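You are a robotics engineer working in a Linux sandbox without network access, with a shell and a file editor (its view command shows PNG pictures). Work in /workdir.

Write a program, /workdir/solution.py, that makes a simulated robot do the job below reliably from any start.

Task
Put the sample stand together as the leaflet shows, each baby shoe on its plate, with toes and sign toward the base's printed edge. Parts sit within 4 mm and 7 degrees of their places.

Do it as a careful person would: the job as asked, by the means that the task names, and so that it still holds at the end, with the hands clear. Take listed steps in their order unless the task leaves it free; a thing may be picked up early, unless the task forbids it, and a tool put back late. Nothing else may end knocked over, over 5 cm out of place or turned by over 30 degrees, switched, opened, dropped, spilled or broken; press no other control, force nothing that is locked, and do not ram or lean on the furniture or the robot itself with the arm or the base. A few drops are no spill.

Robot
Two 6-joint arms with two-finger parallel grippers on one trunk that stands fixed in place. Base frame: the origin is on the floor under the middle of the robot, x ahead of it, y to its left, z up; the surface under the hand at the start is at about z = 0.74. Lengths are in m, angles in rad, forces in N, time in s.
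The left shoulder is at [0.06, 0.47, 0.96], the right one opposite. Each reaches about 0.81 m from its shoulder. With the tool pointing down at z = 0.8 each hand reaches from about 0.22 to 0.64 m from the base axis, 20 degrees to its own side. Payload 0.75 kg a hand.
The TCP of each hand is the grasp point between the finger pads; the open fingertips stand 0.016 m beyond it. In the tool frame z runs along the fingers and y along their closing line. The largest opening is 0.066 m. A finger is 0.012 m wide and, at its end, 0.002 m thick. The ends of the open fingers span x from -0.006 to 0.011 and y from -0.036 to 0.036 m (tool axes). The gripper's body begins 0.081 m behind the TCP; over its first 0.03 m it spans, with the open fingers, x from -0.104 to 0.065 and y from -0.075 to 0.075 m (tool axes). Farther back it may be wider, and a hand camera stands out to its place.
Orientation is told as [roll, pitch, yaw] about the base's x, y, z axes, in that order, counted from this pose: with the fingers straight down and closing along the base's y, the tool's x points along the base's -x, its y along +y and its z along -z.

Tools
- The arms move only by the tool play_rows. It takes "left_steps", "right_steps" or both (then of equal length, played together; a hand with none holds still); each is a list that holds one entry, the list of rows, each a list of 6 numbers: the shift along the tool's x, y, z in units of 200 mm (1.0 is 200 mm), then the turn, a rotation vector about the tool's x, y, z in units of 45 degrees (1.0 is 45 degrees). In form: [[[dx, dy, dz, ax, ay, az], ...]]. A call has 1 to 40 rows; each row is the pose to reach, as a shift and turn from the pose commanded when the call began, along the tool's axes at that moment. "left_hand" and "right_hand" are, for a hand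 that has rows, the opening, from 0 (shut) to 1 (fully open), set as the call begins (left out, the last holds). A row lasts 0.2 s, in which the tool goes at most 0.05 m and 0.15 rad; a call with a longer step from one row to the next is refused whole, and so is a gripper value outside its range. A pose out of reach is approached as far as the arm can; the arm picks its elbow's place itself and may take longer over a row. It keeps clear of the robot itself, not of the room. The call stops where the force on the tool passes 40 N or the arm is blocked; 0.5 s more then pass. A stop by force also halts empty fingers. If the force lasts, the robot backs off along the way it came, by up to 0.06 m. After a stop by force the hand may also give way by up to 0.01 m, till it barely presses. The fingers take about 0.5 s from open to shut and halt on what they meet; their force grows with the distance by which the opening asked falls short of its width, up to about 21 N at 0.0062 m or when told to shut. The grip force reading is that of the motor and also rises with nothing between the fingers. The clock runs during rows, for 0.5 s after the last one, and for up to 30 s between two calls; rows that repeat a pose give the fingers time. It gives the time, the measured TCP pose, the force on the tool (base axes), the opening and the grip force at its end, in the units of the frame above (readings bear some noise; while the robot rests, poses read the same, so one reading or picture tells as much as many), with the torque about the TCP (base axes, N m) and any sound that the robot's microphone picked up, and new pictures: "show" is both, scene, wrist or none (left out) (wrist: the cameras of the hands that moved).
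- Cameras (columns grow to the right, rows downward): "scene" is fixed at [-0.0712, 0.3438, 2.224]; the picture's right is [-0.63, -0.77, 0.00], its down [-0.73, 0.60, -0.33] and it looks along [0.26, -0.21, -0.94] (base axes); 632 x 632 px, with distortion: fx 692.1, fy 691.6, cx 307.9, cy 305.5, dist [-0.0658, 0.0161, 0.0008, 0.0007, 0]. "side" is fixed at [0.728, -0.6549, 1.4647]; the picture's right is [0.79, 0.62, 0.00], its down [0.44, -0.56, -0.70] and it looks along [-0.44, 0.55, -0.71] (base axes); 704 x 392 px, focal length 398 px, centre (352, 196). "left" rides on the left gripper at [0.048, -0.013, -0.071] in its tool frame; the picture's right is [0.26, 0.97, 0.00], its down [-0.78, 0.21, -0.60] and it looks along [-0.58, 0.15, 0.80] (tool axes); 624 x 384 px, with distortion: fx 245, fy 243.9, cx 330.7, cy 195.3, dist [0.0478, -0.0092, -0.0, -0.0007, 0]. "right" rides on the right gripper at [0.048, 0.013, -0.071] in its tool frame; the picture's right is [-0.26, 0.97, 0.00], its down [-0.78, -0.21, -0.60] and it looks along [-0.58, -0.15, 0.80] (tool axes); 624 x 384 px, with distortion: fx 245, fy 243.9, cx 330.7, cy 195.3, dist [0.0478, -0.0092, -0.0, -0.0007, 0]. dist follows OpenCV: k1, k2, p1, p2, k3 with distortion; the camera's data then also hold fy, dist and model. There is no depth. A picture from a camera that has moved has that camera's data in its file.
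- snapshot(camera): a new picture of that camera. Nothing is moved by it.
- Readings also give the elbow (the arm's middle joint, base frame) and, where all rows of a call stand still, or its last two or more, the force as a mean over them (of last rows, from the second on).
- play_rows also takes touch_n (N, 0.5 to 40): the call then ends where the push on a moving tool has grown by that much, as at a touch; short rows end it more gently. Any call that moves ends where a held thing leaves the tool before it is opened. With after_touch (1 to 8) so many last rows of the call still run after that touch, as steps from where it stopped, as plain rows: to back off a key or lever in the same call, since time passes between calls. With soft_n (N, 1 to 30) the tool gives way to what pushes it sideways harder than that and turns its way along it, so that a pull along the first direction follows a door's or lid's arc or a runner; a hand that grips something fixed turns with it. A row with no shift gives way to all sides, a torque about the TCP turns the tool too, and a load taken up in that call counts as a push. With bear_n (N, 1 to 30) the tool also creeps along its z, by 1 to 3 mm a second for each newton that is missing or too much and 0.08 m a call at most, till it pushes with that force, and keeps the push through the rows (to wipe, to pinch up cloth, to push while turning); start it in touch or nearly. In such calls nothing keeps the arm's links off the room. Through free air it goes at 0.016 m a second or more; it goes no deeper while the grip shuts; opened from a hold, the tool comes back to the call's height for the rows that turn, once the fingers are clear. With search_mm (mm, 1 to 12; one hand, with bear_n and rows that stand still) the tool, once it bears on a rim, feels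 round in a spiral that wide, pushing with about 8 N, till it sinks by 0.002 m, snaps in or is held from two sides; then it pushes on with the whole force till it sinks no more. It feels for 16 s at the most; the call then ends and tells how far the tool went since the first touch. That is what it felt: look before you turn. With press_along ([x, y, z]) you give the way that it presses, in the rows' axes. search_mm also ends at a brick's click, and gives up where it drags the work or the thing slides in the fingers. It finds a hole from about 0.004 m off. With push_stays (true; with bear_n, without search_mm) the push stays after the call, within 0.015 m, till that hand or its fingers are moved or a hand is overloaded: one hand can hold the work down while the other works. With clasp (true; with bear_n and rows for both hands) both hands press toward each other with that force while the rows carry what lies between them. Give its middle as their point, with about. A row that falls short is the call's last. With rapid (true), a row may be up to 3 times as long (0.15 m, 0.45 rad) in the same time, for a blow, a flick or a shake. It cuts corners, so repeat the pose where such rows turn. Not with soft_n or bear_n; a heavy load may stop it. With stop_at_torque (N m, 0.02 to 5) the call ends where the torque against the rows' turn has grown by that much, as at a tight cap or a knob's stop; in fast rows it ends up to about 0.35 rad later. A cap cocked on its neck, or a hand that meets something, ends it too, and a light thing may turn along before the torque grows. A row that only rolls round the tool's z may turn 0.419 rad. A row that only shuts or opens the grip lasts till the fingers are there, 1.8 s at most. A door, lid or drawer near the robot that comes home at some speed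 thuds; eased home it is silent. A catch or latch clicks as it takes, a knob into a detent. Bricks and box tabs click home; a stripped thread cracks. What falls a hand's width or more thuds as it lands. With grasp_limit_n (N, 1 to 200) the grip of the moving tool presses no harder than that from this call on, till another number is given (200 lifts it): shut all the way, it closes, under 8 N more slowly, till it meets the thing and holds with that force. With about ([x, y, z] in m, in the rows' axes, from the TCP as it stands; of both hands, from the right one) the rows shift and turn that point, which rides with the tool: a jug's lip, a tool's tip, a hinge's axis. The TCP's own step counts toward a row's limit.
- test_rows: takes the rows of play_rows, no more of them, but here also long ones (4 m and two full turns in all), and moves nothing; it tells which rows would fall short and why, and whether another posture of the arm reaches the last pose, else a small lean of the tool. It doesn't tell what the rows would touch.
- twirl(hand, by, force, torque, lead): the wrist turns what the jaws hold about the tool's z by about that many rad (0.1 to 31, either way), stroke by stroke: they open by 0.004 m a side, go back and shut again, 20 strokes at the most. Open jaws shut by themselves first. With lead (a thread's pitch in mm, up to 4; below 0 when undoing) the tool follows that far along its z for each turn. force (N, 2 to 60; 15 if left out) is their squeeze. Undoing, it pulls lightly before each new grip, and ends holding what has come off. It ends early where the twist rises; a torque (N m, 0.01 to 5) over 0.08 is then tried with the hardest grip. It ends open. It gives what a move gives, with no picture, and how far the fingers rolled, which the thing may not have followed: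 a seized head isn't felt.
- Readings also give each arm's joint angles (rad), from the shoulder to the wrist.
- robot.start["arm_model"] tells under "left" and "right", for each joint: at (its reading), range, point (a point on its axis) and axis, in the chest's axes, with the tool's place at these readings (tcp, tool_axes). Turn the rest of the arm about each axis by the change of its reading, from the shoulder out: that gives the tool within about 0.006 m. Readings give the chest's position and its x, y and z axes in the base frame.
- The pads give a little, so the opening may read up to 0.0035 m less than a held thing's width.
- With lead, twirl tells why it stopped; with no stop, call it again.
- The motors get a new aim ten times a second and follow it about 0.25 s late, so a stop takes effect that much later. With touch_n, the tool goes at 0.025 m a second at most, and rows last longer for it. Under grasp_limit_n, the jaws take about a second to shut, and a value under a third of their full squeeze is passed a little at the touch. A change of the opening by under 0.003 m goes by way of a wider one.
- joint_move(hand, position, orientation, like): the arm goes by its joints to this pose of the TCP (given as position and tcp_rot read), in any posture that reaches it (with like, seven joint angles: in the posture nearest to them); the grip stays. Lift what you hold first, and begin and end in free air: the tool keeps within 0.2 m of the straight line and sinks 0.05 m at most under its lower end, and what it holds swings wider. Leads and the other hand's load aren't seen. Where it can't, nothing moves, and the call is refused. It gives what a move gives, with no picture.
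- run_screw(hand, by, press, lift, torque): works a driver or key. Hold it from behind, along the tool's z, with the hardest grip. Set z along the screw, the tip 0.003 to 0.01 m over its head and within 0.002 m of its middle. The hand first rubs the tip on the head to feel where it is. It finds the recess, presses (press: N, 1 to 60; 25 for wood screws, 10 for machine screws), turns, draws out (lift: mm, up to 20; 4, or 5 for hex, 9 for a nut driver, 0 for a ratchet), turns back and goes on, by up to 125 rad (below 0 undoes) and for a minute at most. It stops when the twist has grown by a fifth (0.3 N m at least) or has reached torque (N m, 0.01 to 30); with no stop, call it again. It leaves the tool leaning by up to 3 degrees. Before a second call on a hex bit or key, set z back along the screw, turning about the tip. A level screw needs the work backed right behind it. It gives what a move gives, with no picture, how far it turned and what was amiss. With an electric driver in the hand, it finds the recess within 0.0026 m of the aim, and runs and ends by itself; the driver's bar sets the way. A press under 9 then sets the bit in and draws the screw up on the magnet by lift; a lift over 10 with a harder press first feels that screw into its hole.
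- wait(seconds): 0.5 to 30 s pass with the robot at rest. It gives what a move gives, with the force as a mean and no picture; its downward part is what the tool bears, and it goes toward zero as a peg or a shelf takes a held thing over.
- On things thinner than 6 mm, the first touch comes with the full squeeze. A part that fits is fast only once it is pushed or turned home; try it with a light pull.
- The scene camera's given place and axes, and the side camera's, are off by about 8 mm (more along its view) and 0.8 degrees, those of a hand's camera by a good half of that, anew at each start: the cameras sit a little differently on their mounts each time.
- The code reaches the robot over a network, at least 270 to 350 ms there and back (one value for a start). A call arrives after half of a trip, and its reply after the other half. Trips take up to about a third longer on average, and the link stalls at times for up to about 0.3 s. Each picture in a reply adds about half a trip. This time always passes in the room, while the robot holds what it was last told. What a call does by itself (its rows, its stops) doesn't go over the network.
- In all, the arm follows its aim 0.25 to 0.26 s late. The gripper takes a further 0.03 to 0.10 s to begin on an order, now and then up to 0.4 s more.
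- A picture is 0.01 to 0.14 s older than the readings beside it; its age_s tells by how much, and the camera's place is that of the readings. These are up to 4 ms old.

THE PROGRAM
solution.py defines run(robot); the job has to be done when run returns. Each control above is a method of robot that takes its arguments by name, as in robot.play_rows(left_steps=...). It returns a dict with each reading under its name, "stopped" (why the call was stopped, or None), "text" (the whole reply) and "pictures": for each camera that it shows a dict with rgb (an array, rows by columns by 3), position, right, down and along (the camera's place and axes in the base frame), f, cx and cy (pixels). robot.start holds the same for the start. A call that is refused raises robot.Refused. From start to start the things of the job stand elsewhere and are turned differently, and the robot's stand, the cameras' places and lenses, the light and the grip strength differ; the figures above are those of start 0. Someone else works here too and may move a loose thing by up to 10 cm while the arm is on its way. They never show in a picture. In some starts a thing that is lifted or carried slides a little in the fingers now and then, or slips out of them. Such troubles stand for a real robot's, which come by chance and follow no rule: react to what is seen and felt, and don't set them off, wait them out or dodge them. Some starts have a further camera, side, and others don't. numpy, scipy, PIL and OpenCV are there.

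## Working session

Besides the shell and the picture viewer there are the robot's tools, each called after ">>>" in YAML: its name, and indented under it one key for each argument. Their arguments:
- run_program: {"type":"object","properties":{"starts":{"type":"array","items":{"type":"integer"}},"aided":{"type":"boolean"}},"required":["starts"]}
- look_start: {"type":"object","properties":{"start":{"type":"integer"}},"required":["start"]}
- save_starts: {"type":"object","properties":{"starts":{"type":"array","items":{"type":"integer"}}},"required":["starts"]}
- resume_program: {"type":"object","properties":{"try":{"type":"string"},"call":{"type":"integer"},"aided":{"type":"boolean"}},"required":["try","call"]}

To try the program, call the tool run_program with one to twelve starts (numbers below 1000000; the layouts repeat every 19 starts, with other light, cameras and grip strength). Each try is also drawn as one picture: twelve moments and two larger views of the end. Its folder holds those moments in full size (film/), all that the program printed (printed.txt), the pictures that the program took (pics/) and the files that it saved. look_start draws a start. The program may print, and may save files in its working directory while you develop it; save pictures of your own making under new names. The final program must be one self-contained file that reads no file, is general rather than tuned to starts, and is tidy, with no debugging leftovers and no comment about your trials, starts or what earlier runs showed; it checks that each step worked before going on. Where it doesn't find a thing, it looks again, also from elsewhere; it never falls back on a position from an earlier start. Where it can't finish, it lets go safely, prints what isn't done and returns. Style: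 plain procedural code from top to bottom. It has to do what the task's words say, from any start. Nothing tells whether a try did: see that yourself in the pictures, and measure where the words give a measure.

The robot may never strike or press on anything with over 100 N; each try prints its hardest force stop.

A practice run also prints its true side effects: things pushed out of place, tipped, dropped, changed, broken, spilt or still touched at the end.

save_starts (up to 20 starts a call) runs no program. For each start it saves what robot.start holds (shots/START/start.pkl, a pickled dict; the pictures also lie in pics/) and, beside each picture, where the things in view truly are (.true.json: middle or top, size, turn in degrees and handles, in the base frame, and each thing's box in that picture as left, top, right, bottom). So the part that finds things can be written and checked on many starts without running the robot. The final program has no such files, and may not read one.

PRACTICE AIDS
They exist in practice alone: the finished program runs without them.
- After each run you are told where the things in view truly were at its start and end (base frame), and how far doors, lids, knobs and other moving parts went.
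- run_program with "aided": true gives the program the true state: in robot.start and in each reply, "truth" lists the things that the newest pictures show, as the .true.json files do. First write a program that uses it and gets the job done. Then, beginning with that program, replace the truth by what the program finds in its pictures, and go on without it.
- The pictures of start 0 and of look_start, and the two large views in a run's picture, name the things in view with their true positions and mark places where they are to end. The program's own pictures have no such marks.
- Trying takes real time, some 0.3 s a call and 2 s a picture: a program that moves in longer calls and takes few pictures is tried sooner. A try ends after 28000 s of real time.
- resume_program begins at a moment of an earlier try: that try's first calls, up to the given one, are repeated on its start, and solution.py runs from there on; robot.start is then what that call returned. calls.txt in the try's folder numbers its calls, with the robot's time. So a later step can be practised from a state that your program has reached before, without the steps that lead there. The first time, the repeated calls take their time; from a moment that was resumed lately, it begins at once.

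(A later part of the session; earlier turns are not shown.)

```bash
cd /workdir && cp -r src src_v8 && cat src/a_geometry.py src/b_shapes.py
```

```text
"""Put the sample stand together: posts, sign post, plates, baby shoes and sign.

One Kalman filter holds the errors of the arms and the cameras and the pose of every
thing. Things are found by their colour and measured by fitting their outlines to the
pictures. Each part is picked, passed on if one hand can't do it all, lined up under the
hand's camera, set in gently and checked.
"""
from itertools import product

import cv2
import numpy as np
from scipy.interpolate import CubicSpline
from scipy.optimize import linear_sum_assignment
from scipy.sparse.csgraph import dijkstra
from scipy.spatial import ConvexHull
from scipy.spatial.transform import Rotation

TABLE = 0.74
SIDES = ("left", "right")
X, Y, Z = np.eye(3)
RANDOM = np.random.default_rng(1)


class Bag:
    """A record of named values."""

    def __init__(self, **values):
        vars(self).update(values)


# ---------------------------------------------------------------- poses


def pose(rotation=np.eye(3), position=(0, 0, 0)):
    rotation, position = np.asarray(rotation), np.asarray(position)
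    out = np.zeros(np.broadcast_shapes(rotation.shape[:-2], position.shape[:-1]) + (4, 4))
    out[..., :3, :3], out[..., :3, 3], out[..., 3, 3] = rotation, position, 1
    return out


def shift(x=0.0, y=0.0, z=0.0):
    return pose(position=np.stack(np.broadcast_arrays(x, y, z), -1))


def turn(axis, angle):
    """The pose that turns about a unit axis; angle may be an array."""
    angle = np.asarray(angle, float)[..., None, None]
    k = skew(axis)
    return pose(np.eye(3) + np.sin(angle) * k + (1 - np.cos(angle)) * (k @ k))


def skew(v):
    return np.array([[0, -v[2], v[1]], [v[2], 0, -v[0]], [-v[1], v[0], 0]])


def unit(v):
    return v / (np.linalg.norm(v, axis=-1, keepdims=True) + 1e-12)


def inverse(a):
    back = np.swapaxes(a[..., :3, :3], -1, -2)
    return pose(back, -(back @ a[..., :3, 3:])[..., 0])


def apply(a, points):
    return points @ np.swapaxes(a[..., :3, :3], -1, -2) + a[..., None, :3, 3]


def from_twist(twist):
    """A twist is a rotation vector followed by a shift."""
    return pose(Rotation.from_rotvec(twist[:3]).as_matrix(), twist[3:6])


def to_twist(a):
    return np.r_[Rotation.from_matrix(a[:3, :3]).as_rotvec(), a[:3, 3]]


def adjoint(a):
    out = np.zeros((6, 6))
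    out[:3, :3] = out[3:, 3:] = a[:3, :3]
    out[3:, :3] = skew(a[:3, 3]) @ a[:3, :3]
    return out


def apart(a, b):
    """Distance and angle between two poses."""
    twist = to_twist(inverse(a) @ b)
    return np.linalg.norm(twist[3:]), np.linalg.norm(twist[:3])


def straight(a, b, step, angle_step=0.1):
    """Poses on the straight way from a (left out) to b."""
    twist = to_twist(inverse(a) @ b)
    distance, angle = apart(a, b)
    count = max(1, int(np.ceil(max(distance / step, angle / angle_step))))
    return np.array([a @ from_twist(twist * k / count) for k in range(1, count + 1)])


# ---------------------------------------------------------------- arm kinematics

SHOULDER = {"left": np.array([0.06, 0.47, 0.96]), "right": np.array([0.06, -0.47, 0.96])}
UPPER_ARM, FOREARM, HAND = np.array([0.05955, 0, 0.3]), 0.3, 0.1998
JOINT_AXES = (Z, Y, Y, Z, Y, Z)
JOINT_LOW = np.array([-2.2, -1.4, 0.33, -2.0, 0.13, -2.95])
JOINT_HIGH = np.array([2.2, 1.225, 2.85, 2.0, 2.12, 2.95])
TOOL_DOWN = turn(Y, np.pi)


def links(side, q):
    """The frames of the six joints and of the TCP."""
    frame, frames = pose(position=SHOULDER[side]), []
    for j, before in enumerate((0 * Z, 0 * Z, UPPER_ARM, FOREARM * Z, 0 * Z, 0 * Z)):
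        frame = frame @ pose(position=before) @ turn(JOINT_AXES[j], q[..., j])
        frames.append(frame)
    return frames + [frame @ shift(z=HAND)]


def forward(side, q):
    return links(side, q)[-1]


def solve(side, tcp):
    """Joint angles for TCP poses; the elbow is straight where a pose is too far."""
    wrist = tcp[..., :3, 3] - tcp[..., :3, 2] * HAND - SHOULDER[side]
    out, upper = np.hypot(wrist[..., 0], wrist[..., 1]), np.linalg.norm(UPPER_ARM)
    offset = np.arctan2(UPPER_ARM[0], UPPER_ARM[2])
    cosine = (out**2 + wrist[..., 2] ** 2 - upper**2 - FOREARM**2) / (2 * upper * FOREARM)
    bend = np.arccos(np.clip(cosine, -1, 1))
    waist, elbow = np.arctan2(wrist[..., 1], wrist[..., 0]), bend + offset
    shoulder = np.arctan2(out, wrist[..., 2]) - offset
    shoulder -= np.arctan2(FOREARM * np.sin(bend), upper + FOREARM * np.cos(bend))
    m = turn(Y, -shoulder - elbow) @ turn(Z, -waist) @ tcp
    roll, pitch = np.arctan2(m[..., 1, 2], m[..., 0, 2]), np.arccos(np.clip(m[..., 2, 2], -1, 1))
    return np.stack([waist, shoulder, elbow, roll, pitch, np.arctan2(m[..., 2, 1], -m[..., 2, 0])], -1)


def joint_room(q):
    return np.minimum(q - JOINT_LOW, JOINT_HIGH - q).min(-1)


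def bend_of(q):
    return q[..., 2] - JOINT_LOW[2]


def joint_twists(side, q):
    """Columns: the twist of the hand, in the base frame, for each joint."""
    return np.array([adjoint(f)[:, :3] @ axis for f, axis in zip(links(side, q), JOINT_AXES)]).T


# ---------------------------------------------------------------- colours
# Ranges of log(red / green), log(blue / green) and log(green), all against white. A line
# between two colours is known by the one that comes first here.

COLOURS = {"yellow": ((0.04, 0.15), (-0.9, -0.33), (-1.4, 0.2)),
           "pink": ((0.15, 0.38), (0.04, 0.18), (-1.2, 0.1)),
           "blue": ((-0.25, -0.11), (0.07, 0.22), (-1.1, 0.2)),
           "sign": ((0.05, 0.2), (0.24, 0.6), (-1.1, -0.1)),
           "rose": ((0.5, 0.8), (0.2, 0.36), (-1.4, -0.6)),
           "lilac": ((0.04, 0.1), (0.3, 0.41), (-1.1, -0.25)),
           "sole": ((-0.02, 0.04), (0.04, 0.1), (-0.6, 0.5)),
           "blush": ((0.03, 0.11), (0.02, 0.09), (-0.8, 0.3)),
           "grey": ((-0.07, -0.03), (0.05, 0.11), (-1.2, -0.35)),
           "white": ((-0.02, 0.025), (-0.03, 0.022), (-0.25, 0.5)),
           "paper": ((-0.02, 0.025), (-0.03, 0.022), (-0.3, 0.5)),
           "card": ((-0.02, 0.03), (-0.03, 0.03), (-0.5, 0.5)),
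           "wood": ((0.15, 0.3), (-0.4, -0.17), (-1.2, -0.1)),
           "plate": ((0.03, 0.11), (0.12, 0.28), (-1.6, -0.55)),
           "black": ((-0.04, 0.035), (-0.03, 0.09), (-2.6, -1.15)),
           "slate": ((-0.08, -0.02), (0.05, 0.13), (-1.4, -0.87)),
           "dark": ((-1, 1), (-1, 1), (-9, -0.85))}
HUES, RANGES, COLOUR_FADE = list(COLOURS), np.array(list(COLOURS.values()), np.float32), (0.035, 0.05, 0.35)

# ---------------------------------------------------------------- shapes
# A thing's frame has its origin under its middle, z up, toes along +y and print facing -y.


def box(x, y, z, bevel=0.0):
    """Corner points of a box; x and y are widths or ranges, z is a range."""
    x, y = [(-s / 2, s / 2) if np.isscalar(s) else s for s in (x, y)]
    points = []
    for inset in ((bevel, 0), (0, bevel)):
        points += [(a, b, c) for a in (x[0] + inset[0], x[1] - inset[0])
                   for b in (y[0] + inset[1], y[1] - inset[1]) for c in z]
    return np.unique(points, axis=0)


def slab(outline, levels):
    """Points of a prism from rows of (y, half width)."""
    return np.array([(s * w, y, z) for y, w in outline for s in (-1, 1) for z in levels])


def spaced(a, b, step):
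    count = max(1, int(round(np.linalg.norm(b - a) / step)))
    return [a + (b - a) * (k + 0.5) / count for k in range(count)]


def make_shape(colour, solids, creased=(), front=None, step=0.003, slack=0.0002):
    """A union of convex solids, with sample points on its edges.

    Each row of edges holds a point, the edge's direction, the normals of the faces to its left
    and right, and whether it shows between them; sides holds the colours of those faces.
    creased lists the solids whose sharp edges show. front is the normal of the one face that
    has the colour, if the others are plain card. slack is how far the model may be off.
    """
    planes, edges = [], []
    for index, points in enumerate(solids):
        hull = ConvexHull(points)
        planes.append(np.unique(hull.equations.round(7), axis=0))
        for i, j in [(i, j) for i, near in enumerate(hull.neighbors) for j in near if i < j]:
            left, right = hull.equations[i, :3], hull.equations[j, :3]
            a, b = points[np.intersect1d(hull.simplices[i], hull.simplices[j])]
            if left @ right < 0.99999 and np.linalg.norm(b - a) > 0.0012:
                sharp = index in creased and left @ right < 0.3
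                edges += [np.r_[p, unit(np.cross(left, right)), left, right, sharp] for p in spaced(a, b, step)]
    edges = np.array(edges)
    for faces in planes:
        for first, second in ((6, 9), (9, 6)):
            beside = edges[:, :3] + 0.0004 * edges[:, first:first + 3] - 0.0002 * edges[:, second:second + 3]
            edges = edges[(beside @ faces[:, :3].T + faces[:, 3]).max(1) > 0]
    sides = np.full((len(edges), 2), HUES.index(colour))
    if front is not None:
        sides[edges[:, 6:12].reshape(-1, 2, 3) @ front < 0.9] = HUES.index("card")
    boxes = np.array([(p.min(0), p.max(0)) for p in solids])
    return Bag(colour=colour, planes=planes, edges=edges, sides=sides, mesh=None, slack=slack,
               boxes=boxes, low=boxes[:, 0].min(0), high=boxes[:, 1].max(0), corners=np.vstack(solids))


def paint(shape, patches):
    """Give a shape a finer skin to be seen by: grids of points, closed in each row, with a colour for each cell."""
    edges, sides, lengths, triangles, hues = [], [], [], [], []
    for grid, cells in patches:
        a, b, c, d = grid[:-1], np.roll(grid, -1, 1)[:-1], np.roll(grid, -1, 1)[1:], grid[1:]
        faces = np.dstack([unit(np.cross(c - a, d - b)), cells])
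        for start, end, left, right in ((a[1:], b[1:], faces[1:], faces[:-1]), (d, a, faces, np.roll(faces, 1, 1))):
            for share in (0.25, 0.75):
                rows = [start + (end - start) * share, unit(end - start), left[..., :3], right[..., :3], left[..., 3] != right[..., 3]]
                edges.append(np.dstack(rows).reshape(-1, 13))
                sides.append(np.c_[left[..., 3].ravel(), right[..., 3].ravel()])
                lengths.append(np.linalg.norm(end - start, axis=-1).ravel() / 2)
        triangles += [np.stack(corners, 2).reshape(-1, 3, 3) for corners in ((a, b, c), (a, c, d))]
        hues += [cells.ravel()] * 2
    keep = np.diff(np.floor(np.cumsum(np.concatenate(lengths)) / 0.003), prepend=0) > 0
    shape.edges, shape.sides = np.vstack(edges)[keep], np.vstack(sides)[keep].astype(int)
    shape.mesh = np.vstack(triangles), np.concatenate(hues)
    return shape


BASE_TOP, HOLE, HOLE_FLOOR = 0.024, 0.0168, 0.005
HOLES = {"short post": (-0.1, -0.025), "medium post": (0, -0.025), "long post": (0.1, -0.025), "sign post": (0, 0.082)}
POST, POST_LENGTH = 0.016, {"short post": 0.055, "medium post": 0.085, "long post": 0.115}
SOCKET_DEPTH, PLATE_TOP = 0.014, 0.019
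SLOT_FLOOR, SIGN_POST_TOP = 0.17, 0.182
SLOT_WALL = np.array([(x, y, z) for x in (-0.02, 0.02) for y, z in (
    (0.003, SLOT_FLOOR), (0.008, SLOT_FLOOR), (0.008, SIGN_POST_TOP), (0.0042, SIGN_POST_TOP), (0.003, 0.1808))])
SOLE = [(-0.07, 0.007), (-0.0675, 0.0143), (-0.063, 0.02), (-0.054, 0.0242), (-0.04, 0.0253), (-0.015, 0.025),
        (0.0, 0.0268), (0.015, 0.0297), (0.03, 0.0312), (0.043, 0.0295), (0.055, 0.0258), (0.063, 0.0194),
        (0.068, 0.01), (0.07, 0.002)]


def add_rims(shape, rims, mouths):
    """Add edges of a shape against the dark: rims, given by their ends, step and face, and the mouths of square holes."""
    for side in (mouths[:, None] @ turn(Z, np.arange(4) * np.pi / 2)).reshape(-1, 4, 4):
        rims = rims + [(*apply(side, np.array([(0.006, -HOLE / 2, 0), (-0.006, -HOLE / 2, 0)])), 0.002, side[:3, 2])]
    edges = [np.r_[p, unit(b - a), face, face, 1] for a, b, step, face in rims for p in spaced(a, b, step)]
    shape.edges = np.vstack([shape.edges, edges])
    shape.sides = np.vstack([shape.sides, np.tile([HUES.index(shape.colour), HUES.index("dark")], (len(edges), 1))])
    return shape


def base_shape():
    """The base is seen by the rims of its bright top and of its holes alone."""
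    shape, rims = make_shape("white", [box(0.3, 0.21, (0, BASE_TOP), 0.012)]), []
    shape.edges, shape.sides = shape.edges[:0], shape.sides[:0]
    for k, (w, d) in enumerate([(0.128, 0.105), (0.083, 0.15)] * 2):
        rims.append((*apply(turn(Z, k * np.pi / 2), np.array([(-w, -d, BASE_TOP), (w, -d, BASE_TOP)])), 0.006, Z))
    return add_rims(shape, rims, np.array([shift(*spot, BASE_TOP) for spot in HOLES.values()]))


def plate_shape():
    deck = (SOCKET_DEPTH, PLATE_TOP)
    solids = [slab(SOLE[:6], deck), slab(SOLE[5:7], deck), slab(SOLE[6:], deck),
              slab(SOLE[:4], (deck[0], 0.025)), box(0.028, 0.028, (0, deck[0]))]
    return add_rims(make_shape("plate", solids, creased=(0, 1, 2), slack=0.0003), [], turn(X, [np.pi]))


# One half of a shoe, in tenths of a mm. Each row is a ring from the heel to the toe, going up from the
# sole and down inside: first the rings' x, then their y, then their z.
SHOE_RINGS = np.array([
    (0, 118, 200, 219, 219, 255, 282, 253, 141, 0), (0, 131, 218, 237, 230, 269, 294, 262, 153, 0),
    (0, 132, 219, 237, 232, 267, 290, 258, 151, 0), (0, 122, 206, 224, 218, 251, 272, 243, 142, 0),
    (0, 120, 204, 214, 224, 256, 271, 233, 131, 0), (0, 121, 199, 222, 226, 249, 253, 193, 100, 0),
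    (0, 119, 194, 216, 219, 227, 210, 145, 72, 0), (0, 113, 187, 215, 209, 186, 160, 115, 62, 0),
    (0, 110, 186, 214, 208, 177, 153, 113, 62, 0), (0, 95, 162, 181, 175, 149, 138, 106, 59, 0),
    (0, 75, 134, 152, 152, 133, 119, 100, 53, 0), (0, 103, 170, 196, 200, 194, 168, 130, 65, 0),
    (0, 98, 175, 212, 220, 242, 236, 203, 107, 0),
    (-663, -636, -544, -366, -125, 96, 296, 486, 619, 657), (-673, -650, -549, -365, -124, 95, 296, 494, 634, 672),
    (-673, -649, -546, -360, -123, 95, 296, 492, 633, 674), (-657, -635, -533, -348, -121, 95, 295, 486, 622, 660),
    (-656, -628, -525, -334, -123, 94, 282, 466, 593, 627), (-656, -628, -528, -358, -129, 71, 230, 370, 457, 482),
    (-650, -623, -528, -369, -157, -18, 93, 167, 216, 236), (-638, -609, -521, -377, -229, -139, -84, -63, -50, -45),
    (-641, -612, -522, -375, -228, -126, -108, -87, -73, -66), (-612, -590, -515, -376, -241, -142, -148, -122, -103, -98),
    (-575, -555, -494, -376, -236, -157, -124, -99, -85, -78), (-617, -594, -517, -376, -181, -50, 17, 68, 101, 112),
    (-631, -603, -533, -376, -139, 80, 260, 402, 506, 536),
    (28, 18, 9, 10, 11, 12, 15, 32, 58, 66), (51, 44, 36, 28, 33, 38, 32, 43, 71, 80),
    (144, 140, 131, 124, 115, 107, 100, 109, 132, 143), (184, 180, 166, 159, 140, 123, 110, 122, 148, 160),
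    (326, 316, 291, 212, 177, 200, 208, 221, 231, 234), (390, 382, 354, 290, 286, 322, 340, 334, 337, 335),
    (470, 461, 423, 375, 400, 453, 466, 461, 462, 461), (537, 540, 491, 451, 496, 561, 585, 611, 627, 630),
    (574, 564, 524, 482, 522, 580, 612, 644, 662, 665), (601, 590, 550, 514, 558, 586, 621, 643, 664, 668),
    (574, 564, 526, 483, 529, 562, 591, 614, 632, 636), (493, 480, 437, 392, 420, 469, 499, 526, 544, 542),
    (162, 163, 159, 152, 163, 173, 168, 176, 197, 193)]).reshape(3, 13, 10).transpose(1, 2, 0) / 10000
# The back and front edges of the strap (x, y, z), and the side of the loop at the heel (y, z).
STRAP = np.array([
    (-243, -260, -220, -104, 2, 104, 223, 271, 259), (-258, -253, -220, -109, 1, 111, 222, 266, 277),
    (-48, -43, -32, -22, -25, -22, -29, -43, -42), (98, 94, 95, 108, 113, 112, 95, 101, 109),
    (273, 419, 547, 630, 657, 625, 545, 415, 270), (251, 372, 490, 573, 596, 568, 489, 367, 248)]).reshape(3, 2, 9).transpose(1, 2, 0) / 10000
LOOP = np.array([(-663, -636, -662, -727, -764, -756, -692), (430, 520, 641, 661, 616, 556, 504)]).T / 10000
TRIMS = {"yellow": ("grey", "grey"), "pink": ("rose", "blush"), "blue": ("lilac", "lilac")}


def shoe_shape(colour):
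    """The upper with its sole, heel patch, collar and dark inside; the strap; the loop at the heel."""
    upper, sole, heel, collar, dark = [HUES.index(name) for name in (colour, "sole", *TRIMS[colour], "dark")]
    rings = np.hstack([SHOE_RINGS, SHOE_RINGS[:, -2::-1] * (-1, 1, 1)])
    body = CubicSpline(np.arange(19), rings, axis=1, bc_type="periodic")(np.arange(54) / 3)
    body = np.vstack([body[:1] * (0, 1, 1), body, body[-1:] * (0, 1, 1)])
    column = np.minimum(np.arange(54), np.arange(54)[::-1])
    cells = [dark] + [sole] * 3 + [np.where(column < 9, heel, upper)] + [upper] * 3 + [np.where(column < 15, collar, upper)] * 5 + [dark]
    strap = CubicSpline(np.arange(9), STRAP, axis=1)(np.linspace(0, 8, 21))
    strap = np.stack([*strap, *((strap[::-1] - 0.03 * Z) * (0.9, 1, 0.9) + 0.03 * Z)], 1)
    loop = np.array([[(x, y, z) for y, z in LOOP] for x in (-0.0042, -0.0042, 0.0042, 0.0042)])
    loop[[0, 3], :, 1:] = LOOP.mean(0)
    points = rings[[0, 2, 4, 5, 6, 8, 9]].reshape(-1, 3)
    solids = [points[(low < points[:, 1]) & (points[:, 1] < high)] for low, high in ((-1, -0.01), (-0.025, 0.014), (0.005, 1))]
    shape = make_shape(colour, solids + [STRAP.reshape(-1, 3), loop.reshape(-1, 3)], step=0.1, slack=0.0004)
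    return paint(shape, [(body, np.array([np.broadcast_to(row, 54) for row in cells])), (strap, np.full((20, 4), upper)),
                         (loop, np.full((3, len(LOOP)), upper))])


SHAPES = {name: make_shape("wood", [box(POST, POST, (0, length), 0.0006)], creased=(0,), step=0.002)
          for name, length in POST_LENGTH.items()}
SHAPES["base"] = base_shape()
SHAPES["plate"] = plate_shape()
SHAPES["sign post"] = make_shape("black", [
    box(POST, POST, (0, 0.162), 0.0006), box(0.04, 0.016, (0.162, SLOT_FLOOR)),
    SLOT_WALL, SLOT_WALL * (1, -1, 1)], creased=(2, 3), step=0.002)
SHAPES["sign"] = make_shape("sign", [box(0.15, 0.005, (0, 0.07))], creased=(0,), front=-Y, step=0.002)
SHAPES["rack"] = add_rims(make_shape("slate", [box(0.21, 0.06, (0, 0.02))], step=0.005, slack=0.0005),
                          [], shift(np.array([-0.075, -0.025, 0.025, 0.075]), 0, 0.02))
SHAPES["block"] = make_shape("wood", [box(0.08, 0.05, (0, 0.018))], slack=0.0005)
for shoe_colour in ("yellow", "pink", "blue"):
    SHAPES[shoe_colour + " shoe"] = shoe_shape(shoe_colour)

SHEET = shift(y=-0.0965) @ turn(X, np.radians(63))
SHAPES["leaflet"] = make_shape("paper", [apply(SHEET, box(0.42, (0, 0.297), (-0.002, 0)))], step=0.008, slack=0.001)

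# The finger on the +y side of the shut hand: its solids, and straight edges with their outward sides.
FINGER = make_shape("black", [
    np.array([(8.5, 0, 15.8), (-1.4, 0, 15.4), (8.5, 2.2, 15.8), (-1.4, 2.2, 15.4), (18.6, 24.4, -35),
              (18.6, 6, -38), (-29, 7.7, -60), (-29, 25, -60), (18, 7, -62), (18, 25, -62)]) / 1000,
    np.array([(20 + 4.5 * np.sin(a), y, -50 + 11 * np.cos(a)) for a in np.linspace(0, 2 * np.pi, 13)[1:]
              for y in (6.2, 25.2)]) / 1000,
    box((-0.033, 0.0205), (0.007, 0.026), (-0.095, -0.059))])
FINGER_EDGES = [((0.0092, 0.0037, 0.0116), (0.0170, 0.0210, -0.0277), Y),
                ((-0.0036, 0.0006, 0.0094), (-0.0277, 0.0073, -0.0564), -X),
                ((0.0062, 0.0, 0.01565), (0.0008, -0.0001, 0.01542), Z)]
```

```bash
cd /workdir && cat src/c_filter.py src/f_motion.py src/g_room.py
```

```text
# ---------------------------------------------------------------- what is known, and how well
# Every thing and camera is a node with a pose in its parent (None is the room). An arm is a
# node too: its joints read off by a steady amount plus a drift that changes with posture.

WORLD = Bag()
JOINT_ERROR = np.array([0.015, 0.006, 0.006, 0.03, 0.03, 0.03])
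JOINT_DRIFT = np.array([0.0012, 0.0015, 0.002, 0.004, 0.004, 0.005])


def spread(turns, shifts):
    return np.r_[np.broadcast_to(turns, 3), np.broadcast_to(shifts, 3)]


def add_state(sigmas):
    start = len(WORLD.cov)
    WORLD.cov = np.pad(WORLD.cov, (0, len(sigmas)))
    WORLD.cov[start:, start:] = np.diag(np.square(sigmas))
    return slice(start, len(WORLD.cov))


def add_node(name, parent, local, sigmas):
    node = Bag(name=name, side=None, parent=parent, local=local, at=add_state(sigmas))
    WORLD.nodes.append(node)
    return node


def add_arm(side, q):
    arm = Bag(name=side + " hand", side=side, parent=None, q=q, error=np.zeros(12),
              at=add_state(np.r_[JOINT_ERROR, JOINT_DRIFT]))
    WORLD.nodes.append(arm)
    return arm


def joint_error(arm):
    return arm.error[:6] + arm.error[6:]


def true_joints(arm):
    return arm.q + joint_error(arm)


def where(node):
    if node is None:
        return np.eye(4)
    if node.side:
        return forward(node.side, true_joints(node))
    return where(node.parent) @ node.local


def relative(node, other):
    return inverse(where(other)) @ where(node)


def chain(node):
    return [node] + chain(node.parent) if node else []


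def rides_on(node, other):
    return any(n is other for n in chain(node))


def holder_of(part):
    return part.parent if part.parent and part.parent.side else None


def sensitivity(node, other):
    """How the state moves a node against another, as a twist in the node's own axes."""
    h = np.zeros((6, len(WORLD.cov)))
    for sign, start in ((1, node), (-1, other)):
        for n in chain(start):
            h[:, n.at] += sign * (np.tile(joint_twists(n.side, true_joints(n)), 2) if n.side else adjoint(where(n)))
    return adjoint(inverse(where(node))) @ h


def doubt(node, other):
    h = sensitivity(node, other)
    return h @ WORLD.cov @ h.T


def correct(step):
    for node in WORLD.nodes:
        if node.side:
            node.error = node.error + step[node.at]
        else:
            node.local = node.local @ from_twist(step[node.at])


def measure(h, miss, sigmas):
    """Kalman update: h times the state's error was found to be miss."""
    total = h @ WORLD.cov @ h.T + np.diag(np.square(sigmas))
    gain = np.linalg.solve(total, h @ WORLD.cov).T
    correct(gain @ miss)
    WORLD.cov = WORLD.cov - gain @ total @ gain.T


def believe(node, other, local, sigmas):
    """Take in that a node stands at a pose in another, within sigmas along its own axes."""
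    measure(sensitivity(node, other), to_twist(inverse(relative(node, other)) @ local), sigmas)


def loosen(node, sigmas, about=np.eye(4)):
    """The node may have moved in its parent, by so much along the axes of a pose in it."""
    a = adjoint(about)
    WORLD.cov[node.at, node.at] += a @ np.diag(np.square(sigmas)) @ a.T


def relocate(node, parent, local, sigmas):
    """Forget where a node was."""
    node.parent, node.local = parent, local
    WORLD.cov[node.at, :], WORLD.cov[:, node.at] = 0, 0
    loosen(node, sigmas)


def attach(node, parent):
    """Give a node another parent and leave it where it is."""
    change = np.eye(len(WORLD.cov))
    change[node.at] = sensitivity(node, parent)
    node.local, node.parent = relative(node, parent), parent
    WORLD.cov = change @ WORLD.cov @ change.T


def set_joints(arm, q):
    kept = np.exp(-np.linalg.norm(q - arm.q) / 1.2 - 0.01 * bool(np.any(q != arm.q)))
    drift = slice(arm.at.start + 6, arm.at.stop)
    arm.q, arm.error[6:] = q, arm.error[6:] * kept
    WORLD.cov[drift, :] *= kept
    WORLD.cov[:, drift] *= kept
    WORLD.cov[drift, drift] += np.diag(JOINT_DRIFT**2 * (1 - kept**2))


# ---------------------------------------------------------------- moving the arms
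# The joints are soft and stick, so each is aimed past its goal by the lag that it has
# shown in that direction. The shoulder's lag grows with the reach.

OPENING = 0.066
JOINT_LAG = np.array([(-0.002, -0.027, -0.015, -0.003, -0.004, -0.0035), (0.002, -0.003, 0.0005, 0.003, 0.004, 0.0035)])


class Trouble(Exception):
    """A step didn't work, and may be tried again."""


class Defeat(Exception):
    """The job can't be finished."""


def read_pose(reply, side):
    return pose(Rotation.from_euler("xyz", reply[side + "_tcp_rot"]).as_matrix(), reply[side + "_position"]) @ TOOL_DOWN


def note(reply):
    for side, arm in WORLD.arms.items():
        set_joints(arm, solve(side, read_pose(reply, side)))
        arm.width = reply[side + "_grip_width"]
    return reply


def lag_scale(arm, q):
    frames = links(arm.side, q)
    out = [np.hypot(*(frames[j][:2, 3] - SHOULDER[arm.side][:2])) for j in (2, 3, 6)]
    return np.array([1, 0.25 + 0.75 * np.dot(out, (0.35, 0.5, 0.15)) / 0.35, 1, 1, 1, 1])


def play(arm, aims, **extra):
    """Send joint aims as rows, in as many calls as it takes."""
    poses = [arm.aim]
    for aim in aims:
        poses += list(straight(poses[-1], forward(arm.side, aim), 0.048, 0.14))
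    for first in range(1, len(poses), 40):
        part, last = poses[first:first + 40], first + 40 >= len(poses)
        twists = [to_twist(inverse(arm.aim) @ p) for p in part]
        rows = [[*map(float, t[3:] / 0.2), *map(float, t[:3] / (np.pi / 4))] for t in twists]
        options = {key: value for key, value in extra.items() if last or key != "show"}
        reply = note(WORLD.robot.play_rows(**{arm.side + "_steps": [rows]}, **options))
        arm.aim = part[-1]
        if reply["stopped"]:
            arm.aim, arm.in_step = read_pose(reply, arm.side), False
            raise Trouble(f"the {arm.name} was stopped: {reply['stopped']}")
    return reply


def follow(arm, path, opening=None, rest=2, free=True, **extra):
    """Lead the arm through true joint angles. In free air, learn from where it arrives."""
    q, aims = arm.q, []
    lead = solve(arm.side, arm.aim) - q
    way = np.zeros(6)
    for goal in np.asarray(path) - joint_error(arm):
        low, high = arm.lag * lag_scale(arm, goal)
        way = np.sign(goal - q) * (np.abs(goal - q) > 0.0003)
        idle = np.clip(lead, 0.8 * low + 0.2 * high, 0.2 * low + 0.8 * high)
        lead = np.where(way > 0, high, np.where(way < 0, low, idle))
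        aims.append(goal + lead)
        q = np.where(way != 0, goal, q)
    if opening is not None:
        extra[arm.side + "_hand"] = float(np.clip(opening / OPENING, 0, 1))
    reply = play(arm, aims + aims[-1:] * rest, **extra)
    if free:
        miss = np.clip(goal - arm.q, -0.006, 0.006) / lag_scale(arm, goal)
        arm.lag += 0.25 * miss * (np.array([way < 0, way > 0]) + 0.3 * (way != 0))
        arm.lag[1] = np.maximum(arm.lag[1], arm.lag[0] + 0.4 * (JOINT_LAG[1] - JOINT_LAG[0]))
    return reply


def glide(arm, goals, step=0.01, **options):
    """Move the hand in straight lines through these poses."""
    poses = [where(arm)]
    for goal in goals:
        poses += list(straight(poses[-1], goal, step, min(0.1, step * 8)))
    path = solve(arm.side, np.array(poses[1:]))
    if joint_room(path).min() < -0.12:
        raise Trouble(f"the {arm.name} can't reach")
    return follow(arm, path, **options)


def rise(arm, height, step):
    """Lift the hand; where that is out of reach, let it lean as it goes."""
    hand = where(arm)
    leans = turn(unit(np.cross(Z, SHOULDER[arm.side] - hand[:3, 3])), (0, 0.05, -0.05, 0.1, -0.1, 0.2, -0.2))
    goals = shift(*hand[:3, 3] + Z * height) @ leans @ pose(hand[:3, :3])
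    return glide(arm, [goals[np.argmax(np.minimum(joint_room(solve(arm.side, goals)), -0.03))]], step)


def settle(arm, goal, point=0 * Z, within=0.0004, tries=5, **options):
    """Bring the hand to a pose, and go on correcting till a point of it is on the spot."""
    for _ in range(tries):
        glide(arm, [goal], **options)
        miss = apply(where(arm), point[None])[0] - apply(goal, point[None])[0]
        if np.hypot(*miss[:2]) < within and abs(miss[2]) < within * 2.5:
            break


def set_fingers(arm, opening, **extra):
    """Open or shut the fingers with the arm at ease."""
    aim = arm.q + arm.lag.mean(0) * lag_scale(arm, arm.q)
    return play(arm, [aim] * 5, **{arm.side + "_hand": float(np.clip(opening / OPENING, 0, 1))}, **extra)


def get_in_step(arm):
    """After a stop the robot's aim isn't known: give it one in absolute terms."""
    aim = forward(arm.side, arm.q + arm.lag.mean(0) * lag_scale(arm, arm.q))
    angles = Rotation.from_matrix((aim @ TOOL_DOWN)[:3, :3]).as_euler("xyz")
    try:
        note(WORLD.robot.joint_move(hand=arm.side, position=aim[:3, 3].tolist(), orientation=angles.tolist()))
    except WORLD.robot.Refused as refusal:
        print(f"the {arm.name} keeps its last aim: {refusal}")
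    arm.aim, arm.in_step = aim, True


# ---------------------------------------------------------------- keeping clear

# Rows of z, radius, y and the xs of balls that fill one finger of the shut hand (mm).
FINGER_BALLS = np.array([(x, y, z, r) for z, r, y, xs in [
    (13.5, 2, 1.6, (0.3, 3.5, 6.8)), (7, 3, 3.3, (-1.7, 2.8, 7.3)), (-1, 4.2, 5.4, (-3.5, 2, 7.7)),
    (-10, 6, 8.2, (-5, 1.4, 7.8)), (-22, 8.2, 11.6, (-7.5, 8)), (-37, 11, 16, (-10, 8.5)),
    (-54, 12, 18, (-16, -1, 13)), (-72, 12, 19, (-21, -6, 9))] for x in xs]) / 1000
BODY_BALLS = np.array([(0, y, -106, 27) for y in (-50, -17, 17, 50)] + [
    (52, 10, -86, 25), (52, -10, -86, 25), (-78, 10, -110, 33), (-78, -10, -110, 33), (-45, 0, -118, 32),
    (35, 0, -115, 30), (0, 0, -145, 42), (0, 0, -195, 45)]) / 1000
# Boxes that cover the leaning leaflet and what is behind it.
LEAFLET_STEPS = np.array([[(-0.216, -0.1 + 0.135 * k / 9, 0), (0.216, 0.2, 0.27 * (k + 1) / 9)] for k in range(9)])
PARKED = {"left": np.array([0.25, -0.5, 1.9, 0, 1.3, 0]), "right": np.array([-0.25, -0.5, 1.9, 0, 1.3, 0])}


def hand_balls(width):
    finger = FINGER_BALLS + (0, width / 2, 0, 0)
    return np.vstack([finger, finger * (1, -1, 1, 1), BODY_BALLS])


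def skin(shape):
    """Small balls on a shape's edges."""
    points = shape.edges[:, :3]
    points = points[np.unique(np.floor(points / 0.012), axis=0, return_index=True)[1]]
    return np.c_[points, np.full(len(points), 0.002)]


def robot_balls(side, q, width, load=None):
    """Centres (one set for each posture) and radii of balls that cover an arm and its load."""
    balls = hand_balls(width) if load is None else np.vstack([hand_balls(width), load])
    centres, radii = arm_balls(side, q)
    return np.concatenate([apply(forward(side, q), balls[:, :3]), centres[..., 2:13, :]], -2), np.r_[balls[:, 3], radii[2:13]]


def load_of(arm):
    held = [t for t in WORLD.things.values() if t.parent is arm]
    return np.c_[apply(held[0].local, skin(held[0].shape)[:, :3]), skin(held[0].shape)[:, 3]] if held else None


def obstacles(*left_out):
    """Boxes, with their frames, of the furniture and of all that is known and not in a hand."""
    found = [(PEDESTAL, np.eye(4))] + WORLD.unknown
    for thing in WORLD.things.values():
        if thing.known and not chain(thing)[-1].side and not any(thing is t for t in left_out):
            found.append((LEAFLET_STEPS if thing.kind == "leaflet" else thing.shape.boxes, where(thing)))
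    return found


def box_gaps(points, boxes):
    beyond = np.maximum(boxes[:, 0] - points[..., None, :], points[..., None, :] - boxes[:, 1])
    return (np.linalg.norm(np.maximum(beyond, 0), axis=-1) + np.minimum(beyond.max(-1), 0)).min(-1)


def clearance(centres, radii, blocks, table=True):
    """For each set of balls, the least gap to the blocks and the table, up to 0.06 m."""
    gaps = np.minimum(centres[..., 2] - radii - TABLE if table else 1 + 0 * centres[..., 2], 0.06)
    radii = np.broadcast_to(radii, gaps.shape)
    for boxes, frame in blocks:
        bounds = apply(frame, box(*np.array([boxes[:, 0].min(0), boxes[:, 1].max(0)]).T))
        near = centres[..., 2] - radii < bounds[:, 2].max() + 0.06
        for axis in (0, 1):
            near &= np.abs(centres[..., axis] - bounds[:, axis].mean()) - radii < np.ptp(bounds[:, axis]) / 2 + 0.06
        if near.any():
            gaps[near] = np.minimum(gaps[near], box_gaps(apply(inverse(frame), centres[near]), boxes) - radii[near])
    return gaps.min(-1)


def ball_gaps(centres, radii, others, other_radii):
    square = (centres**2).sum(-1)[..., None] + (others**2).sum(-1)[..., None, :] - 2 * centres @ np.swapaxes(others, -1, -2)
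    return (np.sqrt(np.maximum(square, 0)) - radii[:, None] - other_radii).min((-1, -2))


def other_arm(arm):
    return WORLD.arms[SIDES[arm.side == "left"]]


def free_room(arm, q, width, blocks):
    """The clearance of an arm, with its load, in these postures."""
    other = other_arm(arm)
    centres, radii = robot_balls(arm.side, q, width, load_of(arm))
    theirs = robot_balls(other.side, true_joints(other), other.width, load_of(other))
    gaps = clearance(centres, radii, blocks)
    if np.linalg.norm(centres[:, 0] - theirs[0][0], axis=-1).min() < 0.45:
        gaps = np.minimum(gaps, ball_gaps(centres, radii, *theirs))
    return gaps


def travel_length(side, a, b):
    ends = robot_balls(side, np.array([a, b]), 0.03)[0]
    return np.linalg.norm(ends[0] - ends[1], axis=-1).max() + 0.06 * np.abs(a - b).max()


def between(side, a, b, step):
    return np.linspace(a, b, int(travel_length(side, a, b) / step) + 2)[1:]


def plan_travel(arm, goal, width, extra=0):
    """Postures to pass through on a clear way to the goal; it keeps wide of things where it can."""
    start, blocks = true_joints(arm), obstacles()
    ends = forward(arm.side, np.array([start, goal]))
    stops = [start, goal]
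    for end in ends:
        inward = unit((SHOULDER[arm.side] - end[:3, 3]) * (1, 1, 0))
        stops += [solve(arm.side, pose(position=inward * back + Z * up) @ end)
                  for back, up in ((0, 0.04), (0, 0.09), (0.03, 0.15), (0.06, 0.22), (0.12, 0.28), (0.08, 0.06))]
        stops += [solve(arm.side, end @ shift(z=-back)) for back in (0.05, 0.12)]
    for share in np.linspace(0, 1, 5):
        mean = start + (goal - start) * share
        stops += [np.r_[mean[0], lift, bend, 0, 1.3, mean[5]] for lift, bend in ((-0.3, 1.8), (0.1, 1.3), (-0.6, 1.9))]
    stops += [end + RANDOM.normal(0, RANDOM.uniform(0.05, 0.5), 6) for end in (start, goal) * extra]
    stops = np.array(stops)
    room = free_room(arm, stops, width, blocks)
    usable = np.r_[True, True, (room[2:] > 0.008) & (joint_room(stops[2:]) > 0)]
    stops, room = stops[usable], room[usable]
    balls = robot_balls(arm.side, stops, width)[0][:, ::4]
    cost = np.linalg.norm(balls[:, None] - balls, axis=-1).max(-1) + 0.06 * np.abs(stops[:, None] - stops).max(-1) + 0.03
    checked = set()
    while True:
        total, before = dijkstra(np.where(np.isfinite(cost), cost, 0), indices=1, return_predecessors=True)
        if not np.isfinite(total[0]):
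            return None if extra else plan_travel(arm, goal, width, 50)
        route = [0]
        while route[-1] != 1:
            route.append(before[route[-1]])
        legs = [leg for leg in zip(route, route[1:]) if frozenset(leg) not in checked]
        if not legs:
            return stops[route]
        for i, j in legs:
            checked.add(frozenset((i, j)))
            way = between(arm.side, stops[i], stops[j], 0.012)
            gaps = free_room(arm, way, width, blocks)
            gone = np.linspace(0, 1, len(way) + 1)[1:] * len(way) * 0.012
            least = np.minimum(np.minimum(room[i] - 0.002 + 0.1 * gone, room[j] - 0.002 + 0.1 * (gone[-1] - gone)), 0.012)
            cost[i, j] = cost[j, i] = np.inf if (gaps < least).any() else cost[i, j] + 0.15 * np.sum((1 - gaps / 0.06) ** 2)


def travel(arm, goal, opening=None, **options):
    """Take the hand to a pose, or the arm to a posture, by a clear way."""
    goal = solve(arm.side, goal) if goal.ndim == 2 else goal
    route = plan_travel(arm, goal, max(arm.width, opening or 0))
    if route is None or joint_room(goal) < -0.12:
        raise Trouble(f"no clear way for the {arm.name}")
    path = [q for a, b in zip(route, route[1:]) for q in between(arm.side, a, b, 0.04)]
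    if len(path) > 1:
        path = [(route[0] * 2 + path[0]) / 3] + path[:-1] + [(path[-2] + 2 * path[-1]) / 3, path[-1]]
    return follow(arm, path, opening, **options)
```

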